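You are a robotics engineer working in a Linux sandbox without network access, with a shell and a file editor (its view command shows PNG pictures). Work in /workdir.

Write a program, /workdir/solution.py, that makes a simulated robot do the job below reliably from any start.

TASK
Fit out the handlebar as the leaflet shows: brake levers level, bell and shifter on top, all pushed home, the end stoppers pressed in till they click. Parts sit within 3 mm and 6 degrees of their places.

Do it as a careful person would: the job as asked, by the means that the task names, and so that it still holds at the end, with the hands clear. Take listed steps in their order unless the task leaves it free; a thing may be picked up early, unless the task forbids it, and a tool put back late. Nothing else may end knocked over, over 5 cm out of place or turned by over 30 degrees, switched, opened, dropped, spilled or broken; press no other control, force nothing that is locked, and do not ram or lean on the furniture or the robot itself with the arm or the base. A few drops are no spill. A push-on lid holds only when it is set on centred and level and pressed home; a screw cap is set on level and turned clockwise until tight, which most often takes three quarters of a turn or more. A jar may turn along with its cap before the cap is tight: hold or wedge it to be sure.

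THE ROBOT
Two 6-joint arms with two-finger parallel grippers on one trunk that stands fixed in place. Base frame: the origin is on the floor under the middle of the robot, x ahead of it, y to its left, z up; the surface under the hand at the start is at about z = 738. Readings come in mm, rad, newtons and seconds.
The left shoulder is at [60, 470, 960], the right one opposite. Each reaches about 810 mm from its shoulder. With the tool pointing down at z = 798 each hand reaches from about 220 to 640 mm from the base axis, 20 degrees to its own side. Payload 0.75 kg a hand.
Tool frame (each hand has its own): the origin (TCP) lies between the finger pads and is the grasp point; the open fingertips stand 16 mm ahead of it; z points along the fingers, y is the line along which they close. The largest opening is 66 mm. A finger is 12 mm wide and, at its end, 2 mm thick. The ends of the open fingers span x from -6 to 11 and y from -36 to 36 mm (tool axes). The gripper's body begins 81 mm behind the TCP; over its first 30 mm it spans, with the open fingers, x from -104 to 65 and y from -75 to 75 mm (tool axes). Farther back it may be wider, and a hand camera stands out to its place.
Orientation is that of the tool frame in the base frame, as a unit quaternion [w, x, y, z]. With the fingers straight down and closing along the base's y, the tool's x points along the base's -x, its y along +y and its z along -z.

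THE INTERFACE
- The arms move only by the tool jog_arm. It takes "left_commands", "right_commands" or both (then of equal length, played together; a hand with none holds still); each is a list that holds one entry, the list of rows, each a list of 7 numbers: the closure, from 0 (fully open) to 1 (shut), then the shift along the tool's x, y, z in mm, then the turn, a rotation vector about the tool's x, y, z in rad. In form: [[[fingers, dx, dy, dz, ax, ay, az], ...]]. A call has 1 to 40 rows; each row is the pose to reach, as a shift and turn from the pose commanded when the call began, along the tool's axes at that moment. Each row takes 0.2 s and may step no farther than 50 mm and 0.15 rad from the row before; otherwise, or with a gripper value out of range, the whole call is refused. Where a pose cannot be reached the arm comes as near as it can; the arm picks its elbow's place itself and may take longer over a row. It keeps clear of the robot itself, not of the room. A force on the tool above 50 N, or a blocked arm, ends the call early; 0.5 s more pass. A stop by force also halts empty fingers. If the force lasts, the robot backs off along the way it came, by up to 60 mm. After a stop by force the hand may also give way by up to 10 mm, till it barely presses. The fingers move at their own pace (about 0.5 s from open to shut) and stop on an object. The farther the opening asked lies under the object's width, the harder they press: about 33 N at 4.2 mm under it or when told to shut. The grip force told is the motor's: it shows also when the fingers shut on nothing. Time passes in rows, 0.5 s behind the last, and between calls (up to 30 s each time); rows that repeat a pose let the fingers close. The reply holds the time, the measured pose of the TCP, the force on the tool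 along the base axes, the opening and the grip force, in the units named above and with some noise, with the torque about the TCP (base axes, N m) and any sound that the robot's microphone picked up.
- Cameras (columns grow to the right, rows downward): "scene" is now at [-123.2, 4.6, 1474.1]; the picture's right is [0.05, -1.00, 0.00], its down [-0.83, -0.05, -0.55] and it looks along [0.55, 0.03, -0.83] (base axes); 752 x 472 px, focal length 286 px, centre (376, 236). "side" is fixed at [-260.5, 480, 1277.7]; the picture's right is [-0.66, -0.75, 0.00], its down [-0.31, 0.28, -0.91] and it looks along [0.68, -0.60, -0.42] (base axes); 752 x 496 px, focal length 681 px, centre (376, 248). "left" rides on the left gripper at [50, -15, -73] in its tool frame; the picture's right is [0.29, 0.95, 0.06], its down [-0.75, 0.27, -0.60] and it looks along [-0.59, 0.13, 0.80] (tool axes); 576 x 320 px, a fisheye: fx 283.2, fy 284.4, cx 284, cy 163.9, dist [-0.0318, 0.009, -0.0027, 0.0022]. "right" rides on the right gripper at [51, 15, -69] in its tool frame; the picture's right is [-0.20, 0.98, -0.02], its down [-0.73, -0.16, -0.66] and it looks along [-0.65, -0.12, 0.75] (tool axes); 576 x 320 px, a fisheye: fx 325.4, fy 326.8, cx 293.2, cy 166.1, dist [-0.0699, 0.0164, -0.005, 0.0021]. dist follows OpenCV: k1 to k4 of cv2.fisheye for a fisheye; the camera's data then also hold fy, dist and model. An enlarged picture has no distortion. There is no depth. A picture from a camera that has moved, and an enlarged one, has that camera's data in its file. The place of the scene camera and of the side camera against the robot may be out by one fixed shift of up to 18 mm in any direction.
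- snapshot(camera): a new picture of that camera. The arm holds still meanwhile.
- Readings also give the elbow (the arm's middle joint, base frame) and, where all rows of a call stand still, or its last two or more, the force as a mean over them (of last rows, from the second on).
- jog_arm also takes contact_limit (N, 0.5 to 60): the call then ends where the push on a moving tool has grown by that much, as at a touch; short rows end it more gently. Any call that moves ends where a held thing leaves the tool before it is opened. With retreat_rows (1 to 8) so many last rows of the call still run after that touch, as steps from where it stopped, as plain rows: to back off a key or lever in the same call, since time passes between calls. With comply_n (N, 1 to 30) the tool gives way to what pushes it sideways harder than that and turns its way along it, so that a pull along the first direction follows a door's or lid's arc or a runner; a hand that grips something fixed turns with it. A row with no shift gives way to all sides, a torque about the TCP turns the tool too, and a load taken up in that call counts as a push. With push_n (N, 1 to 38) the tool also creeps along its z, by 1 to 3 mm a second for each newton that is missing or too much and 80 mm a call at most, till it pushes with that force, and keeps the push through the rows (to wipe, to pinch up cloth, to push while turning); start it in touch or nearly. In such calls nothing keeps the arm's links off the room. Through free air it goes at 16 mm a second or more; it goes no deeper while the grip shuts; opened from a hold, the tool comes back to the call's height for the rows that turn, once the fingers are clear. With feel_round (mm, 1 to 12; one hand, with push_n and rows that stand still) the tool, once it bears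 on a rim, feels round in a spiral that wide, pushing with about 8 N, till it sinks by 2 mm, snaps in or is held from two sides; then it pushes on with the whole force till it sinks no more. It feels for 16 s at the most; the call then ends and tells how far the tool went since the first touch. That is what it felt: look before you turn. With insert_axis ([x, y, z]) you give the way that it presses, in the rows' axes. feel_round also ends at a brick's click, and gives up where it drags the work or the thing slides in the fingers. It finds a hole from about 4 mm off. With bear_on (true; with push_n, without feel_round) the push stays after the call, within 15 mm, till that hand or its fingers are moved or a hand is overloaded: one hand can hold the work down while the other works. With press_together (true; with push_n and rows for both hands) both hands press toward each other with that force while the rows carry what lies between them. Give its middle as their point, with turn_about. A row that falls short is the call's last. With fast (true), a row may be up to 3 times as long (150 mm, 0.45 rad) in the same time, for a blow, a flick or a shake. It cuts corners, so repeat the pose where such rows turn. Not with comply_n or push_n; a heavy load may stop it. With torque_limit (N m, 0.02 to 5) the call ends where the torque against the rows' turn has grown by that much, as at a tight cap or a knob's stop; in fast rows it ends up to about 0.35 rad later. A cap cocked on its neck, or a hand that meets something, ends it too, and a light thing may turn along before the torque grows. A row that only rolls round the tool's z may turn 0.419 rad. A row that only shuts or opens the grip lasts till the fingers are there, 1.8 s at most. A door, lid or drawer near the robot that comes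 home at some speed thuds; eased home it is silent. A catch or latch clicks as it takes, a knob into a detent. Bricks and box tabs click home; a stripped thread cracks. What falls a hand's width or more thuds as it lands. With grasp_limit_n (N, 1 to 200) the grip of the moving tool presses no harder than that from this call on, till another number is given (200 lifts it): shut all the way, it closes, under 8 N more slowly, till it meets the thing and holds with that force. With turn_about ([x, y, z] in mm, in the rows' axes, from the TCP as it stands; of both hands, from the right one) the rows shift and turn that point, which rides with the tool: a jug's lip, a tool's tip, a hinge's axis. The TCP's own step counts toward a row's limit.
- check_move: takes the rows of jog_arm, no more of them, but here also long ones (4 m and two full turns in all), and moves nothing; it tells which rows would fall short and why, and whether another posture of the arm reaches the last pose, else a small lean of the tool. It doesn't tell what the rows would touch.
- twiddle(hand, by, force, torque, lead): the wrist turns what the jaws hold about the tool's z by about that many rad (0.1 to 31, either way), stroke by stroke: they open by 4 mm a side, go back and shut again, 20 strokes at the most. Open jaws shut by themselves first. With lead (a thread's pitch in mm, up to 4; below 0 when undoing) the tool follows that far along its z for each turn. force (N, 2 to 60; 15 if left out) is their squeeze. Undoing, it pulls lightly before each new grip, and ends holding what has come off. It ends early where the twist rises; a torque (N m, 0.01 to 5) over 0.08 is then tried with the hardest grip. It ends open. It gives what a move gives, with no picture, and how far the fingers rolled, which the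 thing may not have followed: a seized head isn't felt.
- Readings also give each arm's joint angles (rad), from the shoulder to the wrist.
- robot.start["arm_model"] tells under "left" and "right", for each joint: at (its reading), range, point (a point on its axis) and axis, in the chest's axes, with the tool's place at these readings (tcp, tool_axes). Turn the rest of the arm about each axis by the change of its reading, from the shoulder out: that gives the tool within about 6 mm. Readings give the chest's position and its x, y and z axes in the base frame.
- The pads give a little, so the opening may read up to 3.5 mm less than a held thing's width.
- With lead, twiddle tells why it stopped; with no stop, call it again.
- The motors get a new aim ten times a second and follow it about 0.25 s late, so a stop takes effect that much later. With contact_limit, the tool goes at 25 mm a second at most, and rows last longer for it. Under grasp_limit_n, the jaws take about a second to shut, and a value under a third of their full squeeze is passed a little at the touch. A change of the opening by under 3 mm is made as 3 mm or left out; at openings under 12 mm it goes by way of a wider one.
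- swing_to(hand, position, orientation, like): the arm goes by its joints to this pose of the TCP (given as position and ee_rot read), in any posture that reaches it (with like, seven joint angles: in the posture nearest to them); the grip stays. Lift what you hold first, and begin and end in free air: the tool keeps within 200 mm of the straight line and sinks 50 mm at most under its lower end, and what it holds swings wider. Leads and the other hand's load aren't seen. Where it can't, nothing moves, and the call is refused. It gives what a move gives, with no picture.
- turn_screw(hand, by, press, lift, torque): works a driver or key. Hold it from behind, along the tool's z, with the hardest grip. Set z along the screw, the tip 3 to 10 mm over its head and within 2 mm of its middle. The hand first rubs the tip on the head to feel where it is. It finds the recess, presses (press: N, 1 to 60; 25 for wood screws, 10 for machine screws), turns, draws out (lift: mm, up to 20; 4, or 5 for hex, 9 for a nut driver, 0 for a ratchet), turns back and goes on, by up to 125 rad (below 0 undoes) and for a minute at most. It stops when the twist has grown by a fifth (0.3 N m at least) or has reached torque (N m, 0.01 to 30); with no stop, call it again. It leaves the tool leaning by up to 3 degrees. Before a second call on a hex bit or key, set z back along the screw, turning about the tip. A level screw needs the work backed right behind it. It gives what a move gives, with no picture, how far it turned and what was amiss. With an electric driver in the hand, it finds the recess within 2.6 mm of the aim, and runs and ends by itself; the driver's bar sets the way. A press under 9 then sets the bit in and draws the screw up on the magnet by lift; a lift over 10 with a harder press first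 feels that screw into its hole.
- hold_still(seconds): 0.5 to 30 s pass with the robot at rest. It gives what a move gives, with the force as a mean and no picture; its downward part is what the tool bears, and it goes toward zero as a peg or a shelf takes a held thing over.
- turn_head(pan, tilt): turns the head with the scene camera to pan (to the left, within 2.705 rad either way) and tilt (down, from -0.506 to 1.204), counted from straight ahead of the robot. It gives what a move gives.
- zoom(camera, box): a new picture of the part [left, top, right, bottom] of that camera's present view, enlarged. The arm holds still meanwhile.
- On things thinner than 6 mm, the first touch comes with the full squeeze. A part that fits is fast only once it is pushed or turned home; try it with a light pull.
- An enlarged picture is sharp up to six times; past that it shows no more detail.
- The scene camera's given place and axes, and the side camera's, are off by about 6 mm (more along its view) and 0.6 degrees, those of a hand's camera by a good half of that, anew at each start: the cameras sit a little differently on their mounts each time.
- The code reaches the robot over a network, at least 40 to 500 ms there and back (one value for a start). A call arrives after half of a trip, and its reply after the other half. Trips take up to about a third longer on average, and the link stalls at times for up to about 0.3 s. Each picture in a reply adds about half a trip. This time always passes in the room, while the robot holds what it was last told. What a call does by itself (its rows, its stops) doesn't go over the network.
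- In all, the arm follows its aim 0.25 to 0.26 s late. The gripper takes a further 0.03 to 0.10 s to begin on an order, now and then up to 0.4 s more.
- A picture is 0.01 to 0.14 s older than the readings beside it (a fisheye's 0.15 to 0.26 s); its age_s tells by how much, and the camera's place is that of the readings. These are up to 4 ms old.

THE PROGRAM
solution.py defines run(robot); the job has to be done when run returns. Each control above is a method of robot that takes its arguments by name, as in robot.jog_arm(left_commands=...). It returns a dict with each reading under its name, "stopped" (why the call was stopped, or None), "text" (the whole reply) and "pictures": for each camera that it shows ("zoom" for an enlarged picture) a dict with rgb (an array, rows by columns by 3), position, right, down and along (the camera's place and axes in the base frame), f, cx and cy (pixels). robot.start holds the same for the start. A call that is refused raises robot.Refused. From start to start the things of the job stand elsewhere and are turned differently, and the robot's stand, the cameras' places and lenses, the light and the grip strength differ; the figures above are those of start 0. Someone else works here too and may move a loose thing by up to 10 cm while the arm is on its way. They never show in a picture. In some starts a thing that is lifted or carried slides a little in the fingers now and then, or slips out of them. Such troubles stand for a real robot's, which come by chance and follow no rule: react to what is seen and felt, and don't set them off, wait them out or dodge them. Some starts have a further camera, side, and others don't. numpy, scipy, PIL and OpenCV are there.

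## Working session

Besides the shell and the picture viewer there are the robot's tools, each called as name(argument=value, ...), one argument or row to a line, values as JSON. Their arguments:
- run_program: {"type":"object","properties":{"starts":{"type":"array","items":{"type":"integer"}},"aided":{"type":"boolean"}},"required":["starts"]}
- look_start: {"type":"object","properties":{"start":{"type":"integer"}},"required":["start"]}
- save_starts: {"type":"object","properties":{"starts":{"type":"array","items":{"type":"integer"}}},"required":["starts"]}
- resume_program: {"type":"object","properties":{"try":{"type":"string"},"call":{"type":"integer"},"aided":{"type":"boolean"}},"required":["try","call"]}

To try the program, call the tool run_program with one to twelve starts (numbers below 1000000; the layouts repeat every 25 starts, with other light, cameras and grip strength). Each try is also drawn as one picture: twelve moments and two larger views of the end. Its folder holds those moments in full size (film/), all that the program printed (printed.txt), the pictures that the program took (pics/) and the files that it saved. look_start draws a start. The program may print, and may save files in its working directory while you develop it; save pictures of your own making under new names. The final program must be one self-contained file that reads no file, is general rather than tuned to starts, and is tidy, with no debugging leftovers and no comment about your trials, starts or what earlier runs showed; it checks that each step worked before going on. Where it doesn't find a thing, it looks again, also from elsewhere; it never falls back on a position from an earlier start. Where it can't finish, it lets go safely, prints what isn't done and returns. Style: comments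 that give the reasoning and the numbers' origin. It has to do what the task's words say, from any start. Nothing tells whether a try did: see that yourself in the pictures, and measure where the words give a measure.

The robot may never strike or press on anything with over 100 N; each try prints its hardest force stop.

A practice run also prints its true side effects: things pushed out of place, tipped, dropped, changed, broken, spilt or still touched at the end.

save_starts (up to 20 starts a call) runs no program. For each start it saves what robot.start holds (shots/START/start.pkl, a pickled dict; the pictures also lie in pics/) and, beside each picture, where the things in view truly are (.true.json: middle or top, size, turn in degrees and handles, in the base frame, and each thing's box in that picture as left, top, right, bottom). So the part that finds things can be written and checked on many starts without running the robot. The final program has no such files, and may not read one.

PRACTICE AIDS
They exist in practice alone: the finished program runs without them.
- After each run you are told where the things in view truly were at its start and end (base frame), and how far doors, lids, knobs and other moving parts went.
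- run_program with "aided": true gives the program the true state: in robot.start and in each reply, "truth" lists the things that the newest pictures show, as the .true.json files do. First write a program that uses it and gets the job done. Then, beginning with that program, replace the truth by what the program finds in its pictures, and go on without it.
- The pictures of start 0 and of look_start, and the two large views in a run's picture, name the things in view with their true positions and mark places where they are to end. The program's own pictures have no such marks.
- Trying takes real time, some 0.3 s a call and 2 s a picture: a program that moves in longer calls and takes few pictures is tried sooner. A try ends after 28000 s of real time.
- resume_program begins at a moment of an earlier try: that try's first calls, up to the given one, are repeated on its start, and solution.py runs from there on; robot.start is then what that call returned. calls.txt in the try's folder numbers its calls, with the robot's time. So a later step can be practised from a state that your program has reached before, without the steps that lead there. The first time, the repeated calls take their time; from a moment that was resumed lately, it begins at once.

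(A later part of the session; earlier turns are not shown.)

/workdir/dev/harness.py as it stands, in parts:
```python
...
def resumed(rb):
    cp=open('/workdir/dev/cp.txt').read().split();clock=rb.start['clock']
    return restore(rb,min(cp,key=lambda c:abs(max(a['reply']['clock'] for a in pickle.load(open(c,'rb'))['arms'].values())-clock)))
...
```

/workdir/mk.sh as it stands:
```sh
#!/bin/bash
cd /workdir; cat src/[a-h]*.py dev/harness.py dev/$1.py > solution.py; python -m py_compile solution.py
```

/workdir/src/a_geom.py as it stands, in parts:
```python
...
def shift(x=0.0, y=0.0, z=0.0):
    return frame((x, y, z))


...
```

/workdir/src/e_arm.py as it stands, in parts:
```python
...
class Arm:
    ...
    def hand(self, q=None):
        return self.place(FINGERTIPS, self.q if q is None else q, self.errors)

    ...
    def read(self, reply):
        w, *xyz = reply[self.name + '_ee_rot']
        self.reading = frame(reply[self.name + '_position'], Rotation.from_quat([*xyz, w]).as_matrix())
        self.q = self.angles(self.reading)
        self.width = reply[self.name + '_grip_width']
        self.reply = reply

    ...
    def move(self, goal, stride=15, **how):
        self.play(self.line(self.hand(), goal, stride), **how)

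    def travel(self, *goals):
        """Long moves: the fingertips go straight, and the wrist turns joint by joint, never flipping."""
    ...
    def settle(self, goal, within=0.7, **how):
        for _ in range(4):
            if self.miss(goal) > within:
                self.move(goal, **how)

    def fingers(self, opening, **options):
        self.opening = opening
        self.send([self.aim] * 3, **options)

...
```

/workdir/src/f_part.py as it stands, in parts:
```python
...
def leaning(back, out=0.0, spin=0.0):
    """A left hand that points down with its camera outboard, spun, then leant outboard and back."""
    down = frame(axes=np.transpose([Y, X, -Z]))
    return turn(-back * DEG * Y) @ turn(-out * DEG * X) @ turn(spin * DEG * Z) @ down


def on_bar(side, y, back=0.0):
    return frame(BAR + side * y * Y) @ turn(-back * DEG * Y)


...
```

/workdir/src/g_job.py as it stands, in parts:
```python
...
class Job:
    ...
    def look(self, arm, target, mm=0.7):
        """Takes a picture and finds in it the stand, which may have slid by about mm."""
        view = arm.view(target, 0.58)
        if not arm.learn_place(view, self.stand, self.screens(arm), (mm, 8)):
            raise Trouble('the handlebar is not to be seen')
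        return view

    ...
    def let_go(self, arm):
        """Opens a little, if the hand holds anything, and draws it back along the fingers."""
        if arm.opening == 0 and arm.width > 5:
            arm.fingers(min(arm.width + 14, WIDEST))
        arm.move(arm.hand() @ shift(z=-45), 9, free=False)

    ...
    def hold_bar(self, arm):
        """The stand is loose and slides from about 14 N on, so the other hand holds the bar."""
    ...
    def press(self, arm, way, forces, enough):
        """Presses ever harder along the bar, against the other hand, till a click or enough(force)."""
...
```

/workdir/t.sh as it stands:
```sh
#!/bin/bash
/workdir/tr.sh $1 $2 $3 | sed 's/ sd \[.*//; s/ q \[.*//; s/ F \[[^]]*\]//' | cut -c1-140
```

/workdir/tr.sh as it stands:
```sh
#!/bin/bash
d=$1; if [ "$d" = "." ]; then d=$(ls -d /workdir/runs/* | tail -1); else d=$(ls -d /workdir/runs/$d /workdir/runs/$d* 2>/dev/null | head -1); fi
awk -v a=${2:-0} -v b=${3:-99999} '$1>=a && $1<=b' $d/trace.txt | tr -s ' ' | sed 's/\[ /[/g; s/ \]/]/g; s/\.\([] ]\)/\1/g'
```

```bash
cd /workdir && ./t.sh 021_start18 352 372 | cut -c1-118; python ov.py 021_start18 352 378 0.5 4
```

```text
353 l move at [-121.7 50.7 65.9] err [0.2 -0.3 0.4] [0.1 0 0.1] P [-0 2 5] w 27.9
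354 fit stopper 0.82 n72 [0 0.5 0.4] [0.4 0 0.2] chi 0.3
354 fit stopper 0.82 n72 [0 0.6 0.5] [0.3 0 0.2] chi 0.1
354 PART left stopper (true [353 146 821]) [-215.9 47.3 -53.7] axis [-0.4 0.4] roll 10.0
355 l travel at [94.2 287 118.5] err [-1.1 -2.7 -1] [-0.3 0.1 -0.1] P [-2 1 -1] w 27.9
356 fit stand 0.58 n207 [-1 0.4 0.2] [-0.1 0 -0] chi 0.9
356 fit stand 0.58 n207 [-1 0.4 0.1] [-0.1 -0 -0] chi 0.7
356 fit stopper 0.74 n61 [-0 0.6 -2.3] [1.6 -0 -0] chi 1.7
356 fit stopper 0.76 n63 [-0 -0 -2.8] [2.7 -0 -0.1] chi 0.7
356 PART left stopper (true [505 407 869]) [-0.2 283.8 -2.9] axis [0.2 1.4] roll 0.0
357 l move at [95.1 269.4 122.3] err [-0.3 0.3 0.6] [0.2 -0.1 -0] P [2 -2 0] w 27.9
358 fit stand 0.56 n199 [0 -0.1 0.1] [0 0.1 0.1] chi 0.5
358 fit stand 0.57 n200 [0.1 0.1 0.1] [0 0.1 0.1] chi 0.6
358 fit stopper 0.83 n66 [-0 -0.3 -0.2] [0.8 0 -0.2] chi 0.4
358 fit stopper 0.84 n66 [-0 -0.3 -0.2] [0.9 0 -0.3] chi 0.1
358 PART left stopper (true [508 391 873]) [-0.1 266.5 0.3] axis [0.3 1] roll -0.2
359 l move at [95.5 261.7 121.4] err [0.1 -0.6 -0.5] [0.1 -0.1 0.1] P [1 -1 0] w 27.9
360 l move at [95 254.6 122.6] err [-0.3 3.3 0.7] [0.3 -0.1 0] P [2 -3 1] w 27.9
361 l bear [-0 -3 -0] at [95 254 122.6] err [-0 -0.5 -0] [0 0.2 0.1] P [2 -4 -2] w 27.9
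362 l bear [-0 -5 -0] at [94.9 253.4 122.4] err [-0.2 -0.6 -0.2] [0.1 0.1 0.1] P [1 -6 0] w 27.9
363 l bear [-0 -6 -0] at [94.6 252.5 122.6] err [-0.5 -0.9 0] [0.1 0.1 0.1] P [1 -6 1] w 27.9
364 l bear [-0 -6 -0] at [94.6 251.4 122.7] err [-0.4 -1.1 0.1] [0.2 0.2 0.1] P [2 -7 1] w 27.9
365 l bear [-0 -0 -0] at [94.5 251.4 122.6] err [-0.1 0 -0.1] [0 0 0.2] P [-0 0 1] w 27.9
366 TEXT jog_arm None ['heard: thud']
367 l move at [94 272.2 162.8] err [-0.1 -0.2 0.4] [-0.1 -0 0.1] P [-1 2 4] w 41.9
368 fit stand 0.61 n250 [0 0.2 0.3] [-0.1 0 0.1] chi 0.5
368 fit stand 0.60 n250 [0.1 0.3 0.4] [-0.1 0 0.1] chi 0.5
368 fit stopper 0.16 n9 [-0.4 -3.1 -0] [-0.2 0 0.1] chi 1.6
368 fit stopper 0.44 n25 [-0.2 -8.6 0.3] [1.1 0 0.7] chi 1.3
368 TROUBLE mount it is not where it should be
368 >> clear left stopper
369 l move at [94.3 291.7 203.7] err [0.2 -0.5 1] [-0 -0.1 0.2] P [-2 3 4] w 41.9
370 l travel at [-29.8 259.7 200.1] err [0.2 -0.4 0.2] [-0.3 0 0.1] P [1 0 -1] w 41.9
372 r move at [73.8 -206 153.1] err [1.5 0.9 -0.4] [0.2 -0 -0.1] P [2 1 0] w 42.2
```

View /workdir/v/o.png

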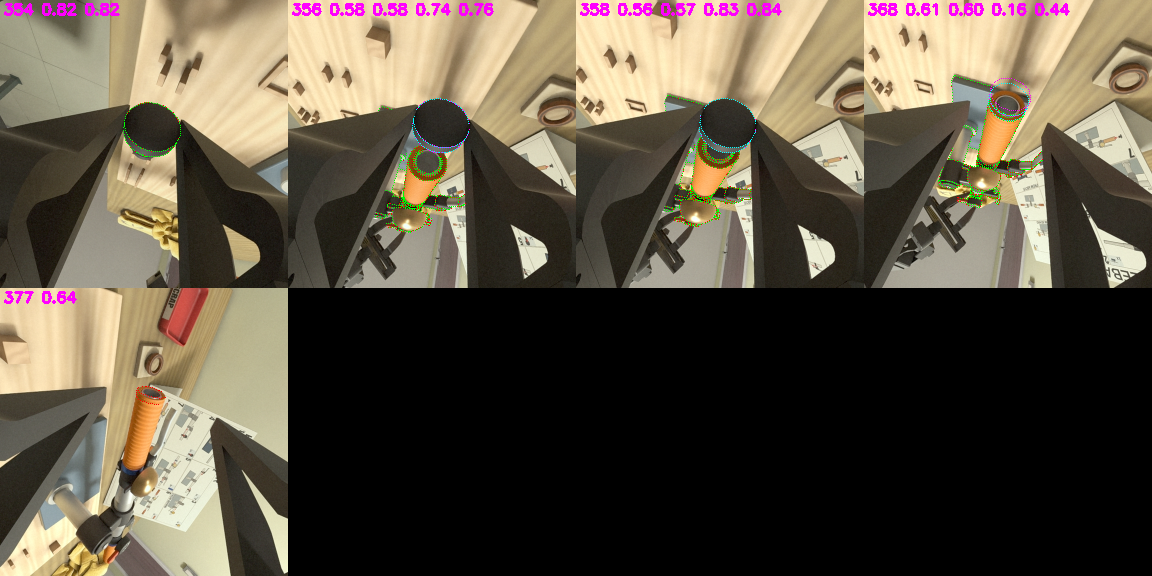

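```bash
cd /workdir && python - <<'E'
import glob,re
for run in sorted(glob.glob('runs/01[89]*')):
    T=open(run+'/trace.txt').read().split('\n')
    on=False;out=''
    for l in T:
        if 'CHECKPOINT right_grip' in l: on='l';out=''
        if not on: continue
        n=[float(x) for x in re.findall(r'-?\d+\.?\d*',l)]
        if f' {on} bear' in l and 'SNAP' not in out and abs(n[2])>0: out+=' %d:%.1f'%(abs(n[2]),abs(n[5])-238)
        if 'PART' in l and 'SNAP' not in out:
            m=re.findall(r'\[([^]]*)\] axis',l)[0].split();y=abs(float(m[1]))
            if 200<y<256: out+=' (%.1f)'%(y-238)
        if 'snap' in l: out+=' SNAP'
        if 'CHECKPOINT left_stopper' in l or 'CHECKPOINT right_stopper' in l or 'TROUBLE' in l: print(run[5:],on,out[:190]);on='r';out=''
E
```

```text
018_start0 l  (16.2) 2:13.9 5:8.3 SNAP
018_start0 r  2:14.1 5:11.0 8:7.5 (1.5) SNAP
018_start5 l  2:13.7 5:11.6 8:4.6 (0.6) 11:4.5 (0.3) 14:4.5 (0.5) SNAP
018_start5 r  (17.8) 2:16.1 5:14.2 8:9.0 (2.7) 11:6.8 (1.0) SNAP
018_start6 l  2:16.4 5:15.7 8:12.8 (6.9) 11:5.6 (3.1) 14:4.4 (-0.3) 17:4.3 (-0.1) SNAP
018_start6 r  2:16.7 5:12.9 8:8.1 (1.4) 11:8.0 (1.1) 14:7.4 (1.1) 17:7.5 (1.3) SNAP
019_start1 l  2:12.3 5:9.8 8:5.3 (1.5) 11:4.2 (1.0) 14:4.2 (0.8) 17:3.9 (0.7) 20:3.8 (0.7) 23:3.8 (0.8) 26:3.8 (0.8) 29:4.0 (0.6) 32:3.6 (0.4) 32:3.6 24:3.2 16:3.2 8:3.2 2:3.3 11:3.2 (0.9) 14:3.7 (1.1) 1
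019_start10 l  2:14.4 5:10.0 8:7.1 (0.7) 11:6.5 (0.9) SNAP
019_start10 r  2:17.4 5:13.6 8:7.6 (1.3) 11:7.3 (0.9) 14:6.9 (0.9) SNAP
019_start11 l  (14.1) 2:13.2 5:8.3 8:6.3 (0.4) 11:5.6 (0.2) 14:4.9 (0.5) SNAP
019_start11 r  2:13.9 5:10.8 8:7.2 (1.4) 11:6.2 (1.5) 14:6.2 (1.4) SNAP
019_start14 l  2:16.4 5:13.2 8:7.2 (2.3) 11:5.7 (0.7) 14:4.7 (0.7) 17:4.9 (0.7) SNAP
019_start14 r  2:14.3 5:9.5 8:8.3 (1.5) 11:8.1 (1.4) SNAP
019_start15 l  (15.5) 2:10.0 5:6.6 8:6.2 (0.5) 11:5.9 (0.3) 14:5.6 (0.5) 17:5.8 (0.5) 20:5.8 (0.5) 23:5.6 (0.4) SNAP
019_start15 r  2:15.8 5:12.1 8:8.3 (1.4) 11:7.5 (1.2) SNAP
019_start16 l  2:11.8 5:8.7 8:6.1 (0.3) 11:5.0 (0.7) 14:5.1 (0.7) 17:4.9 (0.5) 20:4.7 (0.3) SNAP
019_start16 r  2:14.5 5:9.1 8:7.3 (1.3) 11:6.6 (1.3) 14:6.6 (1.4) 17:6.8 (1.2) SNAP
019_start17 l  2:13.8 5:10.1 SNAP
019_start17 r  2:15.0 5:9.1 SNAP
019_start19 l  2:11.2 5:7.0 8:5.5 (0.6) 11:5.1 (0.5) 14:5.2 (0.5) SNAP
019_start19 r  2:13.9 5:11.4 8:6.8 (0.9) 11:6.4 (0.7) 14:6.1 (0.9) 17:6.2 (0.9) SNAP
019_start23 l  (15.1) 2:16.0 5:12.6 8:9.6 (3.3) 11:6.5 (0.8) SNAP
019_start23 r  2:13.5 5:9.1 8:7.7 (1.5) SNAP
019_start8 l  (14.9) 2:15.2 5:10.5 8:6.2 (1.0) 11:5.9 (0.8) 14:5.9 (0.1) 17:5.1 (0.1) SNAP
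019_start8 r  2:15.4 5:11.4 8:6.7 (1.4) SNAP
```

```bash
cd /workdir && ./t.sh 021_start2 163 203 | grep -v "fit stand\| l bear\| l move\| l travel" | cut -c1-118 | awk '!/ fit /||($0!~/^$/ && ++c%2==0)'; ./t.sh 018_start2 50 66 | grep "l bear\|PART\|TEXT" | cut -c1-100
```

```text
163 r move at [-42.4 -163.7 36.8] err [-0.2 -0.6 -1.3] [0.2 0 -0.1] P [-2 -2 3] w 38.1
164 r move at [-32 -166.6 25.1] err [2.1 0.6 1.4] [0.2 -0 0.2] P [2 1 1] w 38.1
165 r move at [-33 -167 25] err [1.1 0.2 1.3] [-0.2 -0.2 0.2] P [-1 -1 0] w 38.1
167 r move at [-34.8 -167.9 67.9] err [-1.7 -0.8 -2] [-0.1 0.5 0.1] P [-2 -1 4] w 27.6
168 fit lever 0.68 n148 [-1.1 -0.4 0.7] [0.1 1.3 0.2] chi 0.3
168 PART right lever (true [438 -56 824] |roll| 20.6) [-132.4 -166.8 -54.1] axis [-4.4 -17.7] roll 23.3
169 r travel at [97.2 -275.8 122.7] err [-1.8 1.6 -0.3] [-0.1 0.3 0.2] P [8 2 -2] w 27.6
170 fit lever 0.61 n125 [1.9 -0.3 -1.4] [2.4 -0.2 3.3] chi 0.7
170 PART right lever (true [582 -124 870] |roll| 1.1) [-0.4 -276.5 -1.3] axis [-3.8 2.2] roll 0.2
171 r move at [97.6 -258 124.1] err [0.5 -0.6 -0.2] [0.1 -0.1 -0.1] P [-4 -1 1] w 27.6
172 fit lever 0.59 n122 [-0.1 -0 0] [-0 -0.2 -0.1] chi 0.0
172 PART right lever (true [577 -110 873] |roll| 0.7) [0.7 -257.7 -0] axis [0.1 -0.1] roll -0.2
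173 r move at [97 -250.4 123.8] err [-0.2 -0.1 -0.5] [-0.1 -0.1 -0.2] P [-1 0 -1] w 27.6
174 r move at [98.2 -240 123.5] err [1.1 -0.7 -0.8] [-0.1 0 -0.1] P [-2 -0 0] w 27.6
175 r move at [98.4 -229.8 123.7] err [1.2 -1.8 -0.6] [-0.1 0 0.1] P [-6 -2 3] w 27.6
176 fit lever 0.64 n132 [1.5 0.3 -0.7] [-0.1 1.1 -0.2] chi 1.4
176 PART right lever (true [572 -84 873] |roll| 1.4) [1.5 -229.6 -0.7] axis [0.2 -0.1] roll 0.1
177 r move at [97.5 -198.8 123.8] err [0.7 -4 -0.7] [-0.2 0.1 -0.4] P [-2 1 1] w 27.6
178 fit lever 0.68 n109 [-0 -0.1 0] [0.2 -0.1 -0] chi 0.0
178 PART right lever (true [565 -57 872] |roll| 1.4) [1.3 -199.3 -0.9] axis [0.4 0] roll 0.0
178 >> wiggle right lever
179 r wiggle at [96.3 -194 123.6] err [-0.6 -0.6 -0.9] [0.2 0.2 0] P [-3 -1 5] w 27.6
180 r move at [96.3 -194.6 123.2] err [-0.6 0.2 -1.3] [0.1 -0 -0.1] P [-2 -2 1] w 27.6
181 fit lever 0.67 n104 [1.1 -0.2 -1.1] [0.1 -0.4 0] chi 1.3
181 PART right lever (true [562 -52 872] |roll| 0.7) [1.1 -194.1 -1.1] axis [-0 0.1] roll 0.0
182 r move at [98 -150.8 123.7] err [1 -1.7 -0.6] [-0.1 0.2 -0.1] P [-3 -0 3] w 27.6
183 fit lever 0.65 n99 [1.3 -0 -0.7] [-0.1 0.9 -0.1] chi 1.3
183 PART right lever (true [553 -13 873] |roll| 1.4) [0.6 -150.8 -0.2] axis [-0.2 -0.1] roll 0.4
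184 r move at [98.4 -105.5 123.5] err [0.6 -0.2 -0.3] [-0 0.1 -0] P [-2 -0 2] w 27.6
185 fit lever 0.55 n88 [0.8 0 0.1] [1.6 1.7 -2.4] chi 0.9
185 PART right lever (true [543 27 873] |roll| 0.7) [0.5 -107.1 0.2] axis [2.1 1.4] roll 1.1
186 r bear [0 2 0] at [97.8 -104.7 123.8] err [-0.3 1.8 -0.2] [0.2 -0.1 0.1] P [-3 0 1] w 27.6
187 r bear [0 5 0] at [97.8 -101.4 123.8] err [-0.3 3.3 -0.2] [0.1 -0.2 0.5] P [-4 2 0] w 27.6
189 r bear [0 8 0] at [96.6 -95.6 123.8] err [-1.5 5.8 -0.2] [0.5 -0.4 0.4] P [-3 5 -2] w 27.6
190 fit lever 0.66 n105 [0.7 0.6 -0.6] [-0.1 -1 -0.3] chi 0.8
190 PART right lever (true [540 37 873] |roll| 0.0) [0.7 -95.1 -0.6] axis [0.3 -0.1] roll -0.7
192 r bear [0 11 0] at [97.9 -94.3 124.1] err [-0.2 0.7 0.1] [0.1 -0.3 0.1] P [-3 9 -2] w 27.6
193 fit lever 0.54 n87 [0.5 -0.8 0.4] [1.1 2.3 -3.1] chi 1.0
193 PART right lever (true [540 37 873] |roll| 0.7) [0.4 -95.8 0.3] axis [2.3 1.2] roll 0.8
194 TEXT jog_arm None ['heard: snap']
195 r bear [0 14 0] at [98 -91.9 123.9] err [-0.1 3.1 -0.1] [0.3 -0.1 0.3] P [-2 12 2] w 27.6
196 r bear [0 6 0] at [98.2 -91.6 123.8] err [0.1 0.3 -0.1] [-0.1 0 -0.1] P [1 7 -0] w 27.6
198 r bear [0 0 0] at [98.4 -91.6 123.7] err [0.2 0 -0.1] [0.1 -0.3 -0] P [-1 -1 -3] w 27.6
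200 fit lever 0.55 n85 [0.7 -2.7 -0.1] [1.4 0.5 -2.6] chi 1.0
200 PART right lever (true [540 38 873] |roll| 0.0) [0.4 -95.2 -0] axis [2.1 1.2] roll 0.9
202 r move at [60.1 -86.5 157.5] err [-2.1 1.8 6.2] [-0 -0.3 0.1] P [2 1 -1] w 41.6
203 fit lever 0.53 n76 [0 1 0.1] [1.8 0.8 -0.2] chi 0.6
203 PART right lever (true [540 38 873] |roll| 0.0) [0.1 -94.4 -0] axis [-0.1 -0.4] roll -0.3
51 PART left lever (true [457 370 872] |roll| 0.0) [0.4 197.9 -0.4] axis [0.5 -0.1] roll 0.1
53 PART left lever (true [467 334 873] |roll| 0.0) [0.5 156.9 -0.5] axis [0.5 0.2] roll -0.1
55 PART left lever (true [475 299 873] |roll| 0.7) [0.1 119.2 -0.2] axis [0.2 0.1] roll -0.6
57 PART left lever (true [479 282 873] |roll| 0.7) [0.2 100.3 -0.5] axis [0.1 0.4] roll -0.1
58 l bear [-0 -2 -0] at [99.6 97.5 121.6] err [-0.4 -1.3 -0.1] [-0.1 -0.3 -0.1] P [-2 0 -2] w 27.6
59 l bear [-0 -5 -0] at [99.7 94.4 122.3] err [-0.3 -3.1 0.6] [-0.1 -0.2 -0.3] P [-2 -2 -1] w 27.6
61 l bear [-0 -8 -0] at [100.1 93.8 121.8] err [0.1 -0.7 0.1] [-0.1 -0.1 0] P [-2 -6 1] w 27.6
62 PART left lever (true [480 278 872] |roll| 0.0) [0.1 95.3 -0.5] axis [-0 -0] roll -0.3
64 l bear [-0 -11 -0] at [100.1 93.3 121.6] err [0.2 -0.4 -0.1] [-0.1 0.1 0.2] P [-2 -10 4] w 27.6
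65 PART left lever (true [481 278 872] |roll| 0.0) [0.3 95.2 -0.5] axis [0.1 -0] roll -0.1
```

```bash
cd /workdir && cat > dev/creep.py <<'E'
import glob,re,sys
for run in sorted(glob.glob('/workdir/runs/'+sys.argv[1]+'*')):
    T=open(run+'/trace.txt').read().split('\n');last={};out={}
    for l in T:
        n=[float(x) for x in re.findall(r'-?\d+\.?\d*',l)];w=l.split()
        if len(w)>2 and w[2]=='bear': last[w[1]]=(abs(n[2]),abs(n[5]))
        if len(w)>2 and w[2] in('move','travel'): last[w[1]]=None
        if 'PART' in l and last.get(w[2][0]) and w[3] in('lever','stopper'):
            y=abs(float(re.findall(r'\[([^]]*)\] axis',l)[0].split()[1]));f,h=last[w[2][0]]
            out.setdefault(w[2][0]+w[3][:3],[]).append((f,y-h))
    print(run.split('/')[-1],' | '.join(k+' '+' '.join('%d:%.1f'%(f,d-v[0][1]) for f,d in v[1:9]) for k,v in out.items()))
E
python dev/creep.py '01[89]'; python dev/creep.py 021
```

```text
018_start0 llev 11:0.0 | rlev  | rsto 
018_start1 llev  | rlev 11:0.6
018_start18 llev 11:0.2 | rlev 11:0.1
018_start2 llev 11:0.4 | rlev 
018_start3 llev  | rlev 11:0.1
018_start5 llev 11:-0.5 | rlev  | lsto 11:-0.2 14:0.0 | rsto 11:0.5
018_start6 llev 11:0.2 | rlev 11:-0.5 | lsto 11:3.4 14:1.2 17:1.5 | rsto 11:-0.2 14:0.4 17:0.5
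018_start7 llev  | rlev 8:-0.4 11:-0.1 11:-0.1 11:-0.2 14:0.0
019_start1 llev 11:-0.1 | rlev  | lsto 11:0.6 14:0.4 17:0.6 20:0.7 23:0.8 26:0.8 29:0.4 32:0.6
019_start10 lsto 11:0.8 | rsto 11:-0.1 14:0.3
019_start11 llev  | rlev 11:-0.6 | lsto 11:0.5 14:1.5 | rsto 11:1.1 14:1.0
019_start12 llev 11:-0.5
019_start13 
019_start14 llev 11:0.4 | rlev 11:-0.2 14:0.8 | lsto 11:-0.1 14:0.9 17:0.7 | rsto 11:0.1
019_start15 llev 11:-0.5 | rlev 11:-0.3 | lsto 11:0.1 14:0.6 17:0.4 20:0.4 23:0.5 | rsto 11:0.6
019_start16 llev 11:0.0 14:-0.2 | rlev 11:-1.1 | lsto 11:1.5 14:1.4 17:1.4 20:1.4 | rsto 11:0.7 14:0.8 17:0.4
019_start17 
019_start19 llev 11:-0.1 | rlev 11:0.4 | lsto 11:0.3 14:0.2 | rsto 11:0.2 14:0.7 17:0.6
019_start23 llev  | rlev  | lsto 11:0.6 | rsto 
019_start8 llev 11:-0.0 | rlev  | lsto 11:0.1 14:-0.6 17:0.2 | rsto 
021_start18 llev 11:0.9 0:1.0 | rlev 11:0.4 0:0.2
021_start2 llev 11:1.1 14:3.2 17:10.0 20:23.5 11:19.2 8:-1.9 11:-1.8 0:-1.3 | rlev 11:2.0 0:4.1
```

```bash
cd /workdir && cat > dev/t8.py <<'E'
def main(rb):
    job=resumed(rb);a,h=job.arms[1],job.arms[-1];p=job.parts[0]
    job.hold_bar(h)
    for back,out,depth in((50,0,4),(60,0,9),(67,0,14),(50,0,4)):
        g=on_bar(1,p.home+2)@leaning(back,out)@shift(z=depth)
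        a.opening=38;a.travel(g@shift(z=-60),g@shift(z=-30));job.look(a,g[:3,3],3);a.move(g,4);a.settle(g,1.);a.fingers(0)
        ys=[];h0=h.hand()[1,3]
        def en(n):
            ys.append((n,round(a.hand()[1,3]-g[1,3]-h.hand()[1,3]+h0,1)));return ys[-1][1]<-6
        job.press(a,-Y,range(4,30,2),en);print(back,depth,a.width,' '.join('%d:%.1f'%y for y in ys));job.let_go(a)
E
echo /workdir/runs/021_start2/cp_left_lever.pkl /workdir/runs/021_start18/cp_left_lever.pkl > dev/cp.txt; grep -h "CHECKPOINT left_lever" runs/021_start2/trace.txt runs/021_start18/trace.txt; sed -n 150,153p runs/021_start2/calls.txt | cut -c1-100; ./mk.sh t8
```

```text
151 CHECKPOINT left_lever
71 CHECKPOINT left_lever
150 284.5 s jog_arm
151 288.6 s jog_arm
152 292.1 s jog_arm
153 292.2 s zoom
```

resume_program(
  try="021_start2",
  call=151,
)

```text
start 2: the program ran to its end; ended at 462 s after 101 calls; force stops 0; side effects: bar stand is still touched; picture: runs/022_start2/film.png
truly, at the start (base frame, mm): grip collar middle [263.0, 211.0, 780.0], turned 14.0 degrees; handlebar grip middle [238.0, 306.0, 780.0], turned -166.0 degrees; grip collar middle [318.0, -7.0, 780.0], turned 14.0 degrees; handlebar grip middle [342.0, -102.0, 780.0], turned -166.0 degrees; brake lever middle [345.0, 305.0, 782.0], turned 16.0 degrees; bicycle bell middle [338.0, 182.0, 786.0], turned 14.0 degrees; bar end stopper middle [280.0, 143.0, 780.0], turned 14.0 degrees; brake lever middle [438.0, -55.0, 784.0], turned 10.0 degrees; thumb shifter middle [364.0, 53.0, 781.0], turned 14.0 degrees; bar end stopper middle [301.0, 61.0, 780.0], turned 14.0 degrees; handlebar stand middle [467.0, 147.0, 827.0], turned -76.0 degrees; handlebar board middle [399.0, 130.0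, 759.0], turned -76.0 degrees; rusty bearing middle [576.0, 386.0, 768.0], turned 104.0 degrees
truly, at the end (base frame, mm): grip collar middle [264.0, 211.0, 780.0], turned 14.0 degrees; handlebar grip middle [240.0, 306.0, 780.0], turned -166.0 degrees; grip collar middle [320.0, -7.0, 780.0], turned 14.0 degrees; handlebar grip middle [344.0, -102.0, 780.0], turned -166.0 degrees; brake lever middle [485.0, 278.0, 872.0], turned 14.0 degrees; bicycle bell middle [340.0, 182.0, 786.0], turned 14.0 degrees; bar end stopper middle [281.0, 143.0, 780.0], turned 14.0 degrees; brake lever middle [440.0, -54.0, 783.0], turned 12.0 degrees; thumb shifter middle [366.0, 53.0, 781.0], turned 14.0 degrees; bar end stopper middle [303.0, 61.0, 780.0], turned 14.0 degrees; handlebar stand middle [472.0, 148.0, 827.0], turned -76.0 degrees; handlebar board middle [401.0, 130.0, 759.0], turned -76.0 degrees; rusty bearing middle [576.0, 386.0, 768.0], turned 104.0 degrees; handlebar leaflet middle [779.0, 108.0, 882.0], turned -84.0 degrees; yellow cycling jersey middle [618.0, -334.0, 779.0], its own corners (two of the hem, then the upper outer ends) [[657.0, -386.0, 746.0], [599.0, -349.0, 746.0], [603.0, -229.0, 746.0], [651.0, -301.0, 745.0]], the middle of its top edge [635.0, -314.0, 821.0], 17% lying open; scrap tray middle [607.0, 492.0, 758.0], turned -82.0 degrees
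50 4 27.6 4:-0.9 6:-1.0 8:-0.9 10:-1.2 12:-2.7 14:-4.5 16:-8.1
60 9 27.6 4:0.5 6:0.4 8:0.6 10:0.5 12:-0.4 14:-3.9 16:-8.7
67 14 26.2 4:-0.5 6:-0.5 8:-0.5 10:-1.0 12:-1.5 14:-1.4 16:-1.8 18:-4.5 20:-10.9
50 4 27.3 4:-0.3 6:-0.3 8:-1.4 10:-4.6 12:-6.6
```

```bash
cd /workdir && cat > dev/t8.py <<'E'
def main(rb):
    job=resumed(rb);a,h=job.arms[1],job.arms[-1];p=job.parts[0]
    job.hold_bar(h)
    for y,back,out,spin,depth in((165,30,0,0,4),(165,30,0,0,10),(165,30,0,0,16),(165,30,0,0,24),(97,72,0,0,12),(97,72,0,0,17),(96,55,0,25,6),(96,55,0,-25,6),(97,55,-20,0,6)):
        g=on_bar(1,y)@leaning(back,out,spin)@shift(z=depth)
        a.opening=48;a.travel(g@shift(z=-60),g@shift(z=-30));job.look(a,g[:3,3],3);a.move(g,4);a.settle(g,1.);a.fingers(0)
        ys=[];h0=h.hand()[1,3]
        def en(n):
            ys.append((n,round(a.hand()[1,3]-g[1,3]-h.hand()[1,3]+h0,1)));return ys[-1][1]<-4
        try: job.press(a,-Y,range(6,30,2),en)
        except Trouble as t: print(t)
        print(y,back,out,spin,depth,a.width,' '.join('%d:%.1f'%y for y in ys),'helper %.1f'%(h.hand()[1,3]-h0));job.let_go(a)
E
./mk.sh t8
```

```text
(no output)
```

resume_program(
  try="021_start2",
  call=151,
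)

```text
start 2: the program ran to its end; ended at 679 s after 228 calls; force stops 0; side effects: bar stand is still touched; picture: runs/023_start2/film.png
truly, at the start (base frame, mm): grip collar middle [263.0, 211.0, 780.0], turned 14.0 degrees; handlebar grip middle [238.0, 306.0, 780.0], turned -166.0 degrees; grip collar middle [318.0, -7.0, 780.0], turned 14.0 degrees; handlebar grip middle [342.0, -102.0, 780.0], turned -166.0 degrees; brake lever middle [345.0, 305.0, 782.0], turned 16.0 degrees; bicycle bell middle [338.0, 182.0, 786.0], turned 14.0 degrees; bar end stopper middle [280.0, 143.0, 780.0], turned 14.0 degrees; brake lever middle [438.0, -55.0, 784.0], turned 10.0 degrees; thumb shifter middle [364.0, 53.0, 781.0], turned 14.0 degrees; bar end stopper middle [301.0, 61.0, 780.0], turned 14.0 degrees; handlebar stand middle [467.0, 147.0, 827.0], turned -76.0 degrees; handlebar board middle [399.0, 130.0, 759.0], turned -76.0 degrees; rusty bearing middle [576.0, 386.0, 768.0], turned 104.0 degrees
truly, at the end (base frame, mm): grip collar middle [268.0, 210.0, 780.0], turned 14.0 degrees; handlebar grip middle [244.0, 305.0, 780.0], turned -166.0 degrees; grip collar middle [324.0, -7.0, 780.0], turned 14.0 degrees; handlebar grip middle [349.0, -103.0, 780.0], turned -166.0 degrees; brake lever middle [489.0, 277.0, 872.0], turned 16.0 degrees; bicycle bell middle [344.0, 181.0, 786.0], turned 14.0 degrees; bar end stopper middle [286.0, 142.0, 780.0], turned 14.0 degrees; brake lever middle [444.0, -53.0, 783.0], turned 12.0 degrees; thumb shifter middle [370.0, 53.0, 781.0], turned 14.0 degrees; bar end stopper middle [307.0, 60.0, 780.0], turned 14.0 degrees; handlebar stand middle [479.0, 147.0, 827.0], turned -74.0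 degrees; handlebar board middle [405.0, 129.0, 759.0], turned -76.0 degrees; rusty bearing middle [576.0, 386.0, 768.0], turned 104.0 degrees; handlebar leaflet middle [779.0, 108.0, 882.0], turned -84.0 degrees; yellow cycling jersey middle [618.0, -334.0, 779.0], its own corners (two of the hem, then the upper outer ends) [[657.0, -386.0, 746.0], [599.0, -349.0, 746.0], [603.0, -229.0, 746.0], [651.0, -301.0, 745.0]], the middle of its top edge [635.0, -314.0, 821.0], 17% lying open; scrap tray middle [607.0, 492.0, 758.0], turned -82.0 degrees
165 30 0 0 4 19.9 6:-0.3 8:-0.3 10:-0.4 12:-1.5 14:-1.9 16:-5.1 helper -0.0
165 30 0 0 10 19.9 6:-0.1 8:-0.4 10:-0.2 12:-1.6 14:-2.5 16:-5.1 helper 0.3
165 30 0 0 16 17.1 6:-0.1 8:-0.3 10:-0.4 12:-0.7 14:-1.4 16:-3.1 18:-7.6 helper 1.5
165 30 0 0 24 16.1 6:-0.8 8:-1.0 10:-0.8 12:-0.9 14:-1.6 16:-2.8 18:-8.0 helper 1.6
97 72 0 0 12 26.2 6:-1.1 8:-1.3 10:-2.3 12:-3.5 14:-6.3 helper -0.1
97 72 0 0 17 25.2 6:-1.2 8:-1.3 10:-1.3 12:-1.4 14:-1.4 16:-1.9 18:-4.2 helper 1.9
96 55 0 25 6 31.1 6:-1.1 8:-1.1 10:-0.9 12:-1.1 14:-0.9 16:-1.1 18:-1.7 20:-3.3 22:-5.1 helper 2.6
96 55 0 -25 6 31.1 6:-0.3 8:-0.9 10:-0.8 12:-1.0 14:-0.9 16:-1.7 18:-3.2 20:-4.6 helper 2.7
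97 55 -20 0 6 27.6 6:-0.6 8:-0.7 10:-0.9 12:-0.8 14:-2.8 16:-6.8 helper 0.4
```

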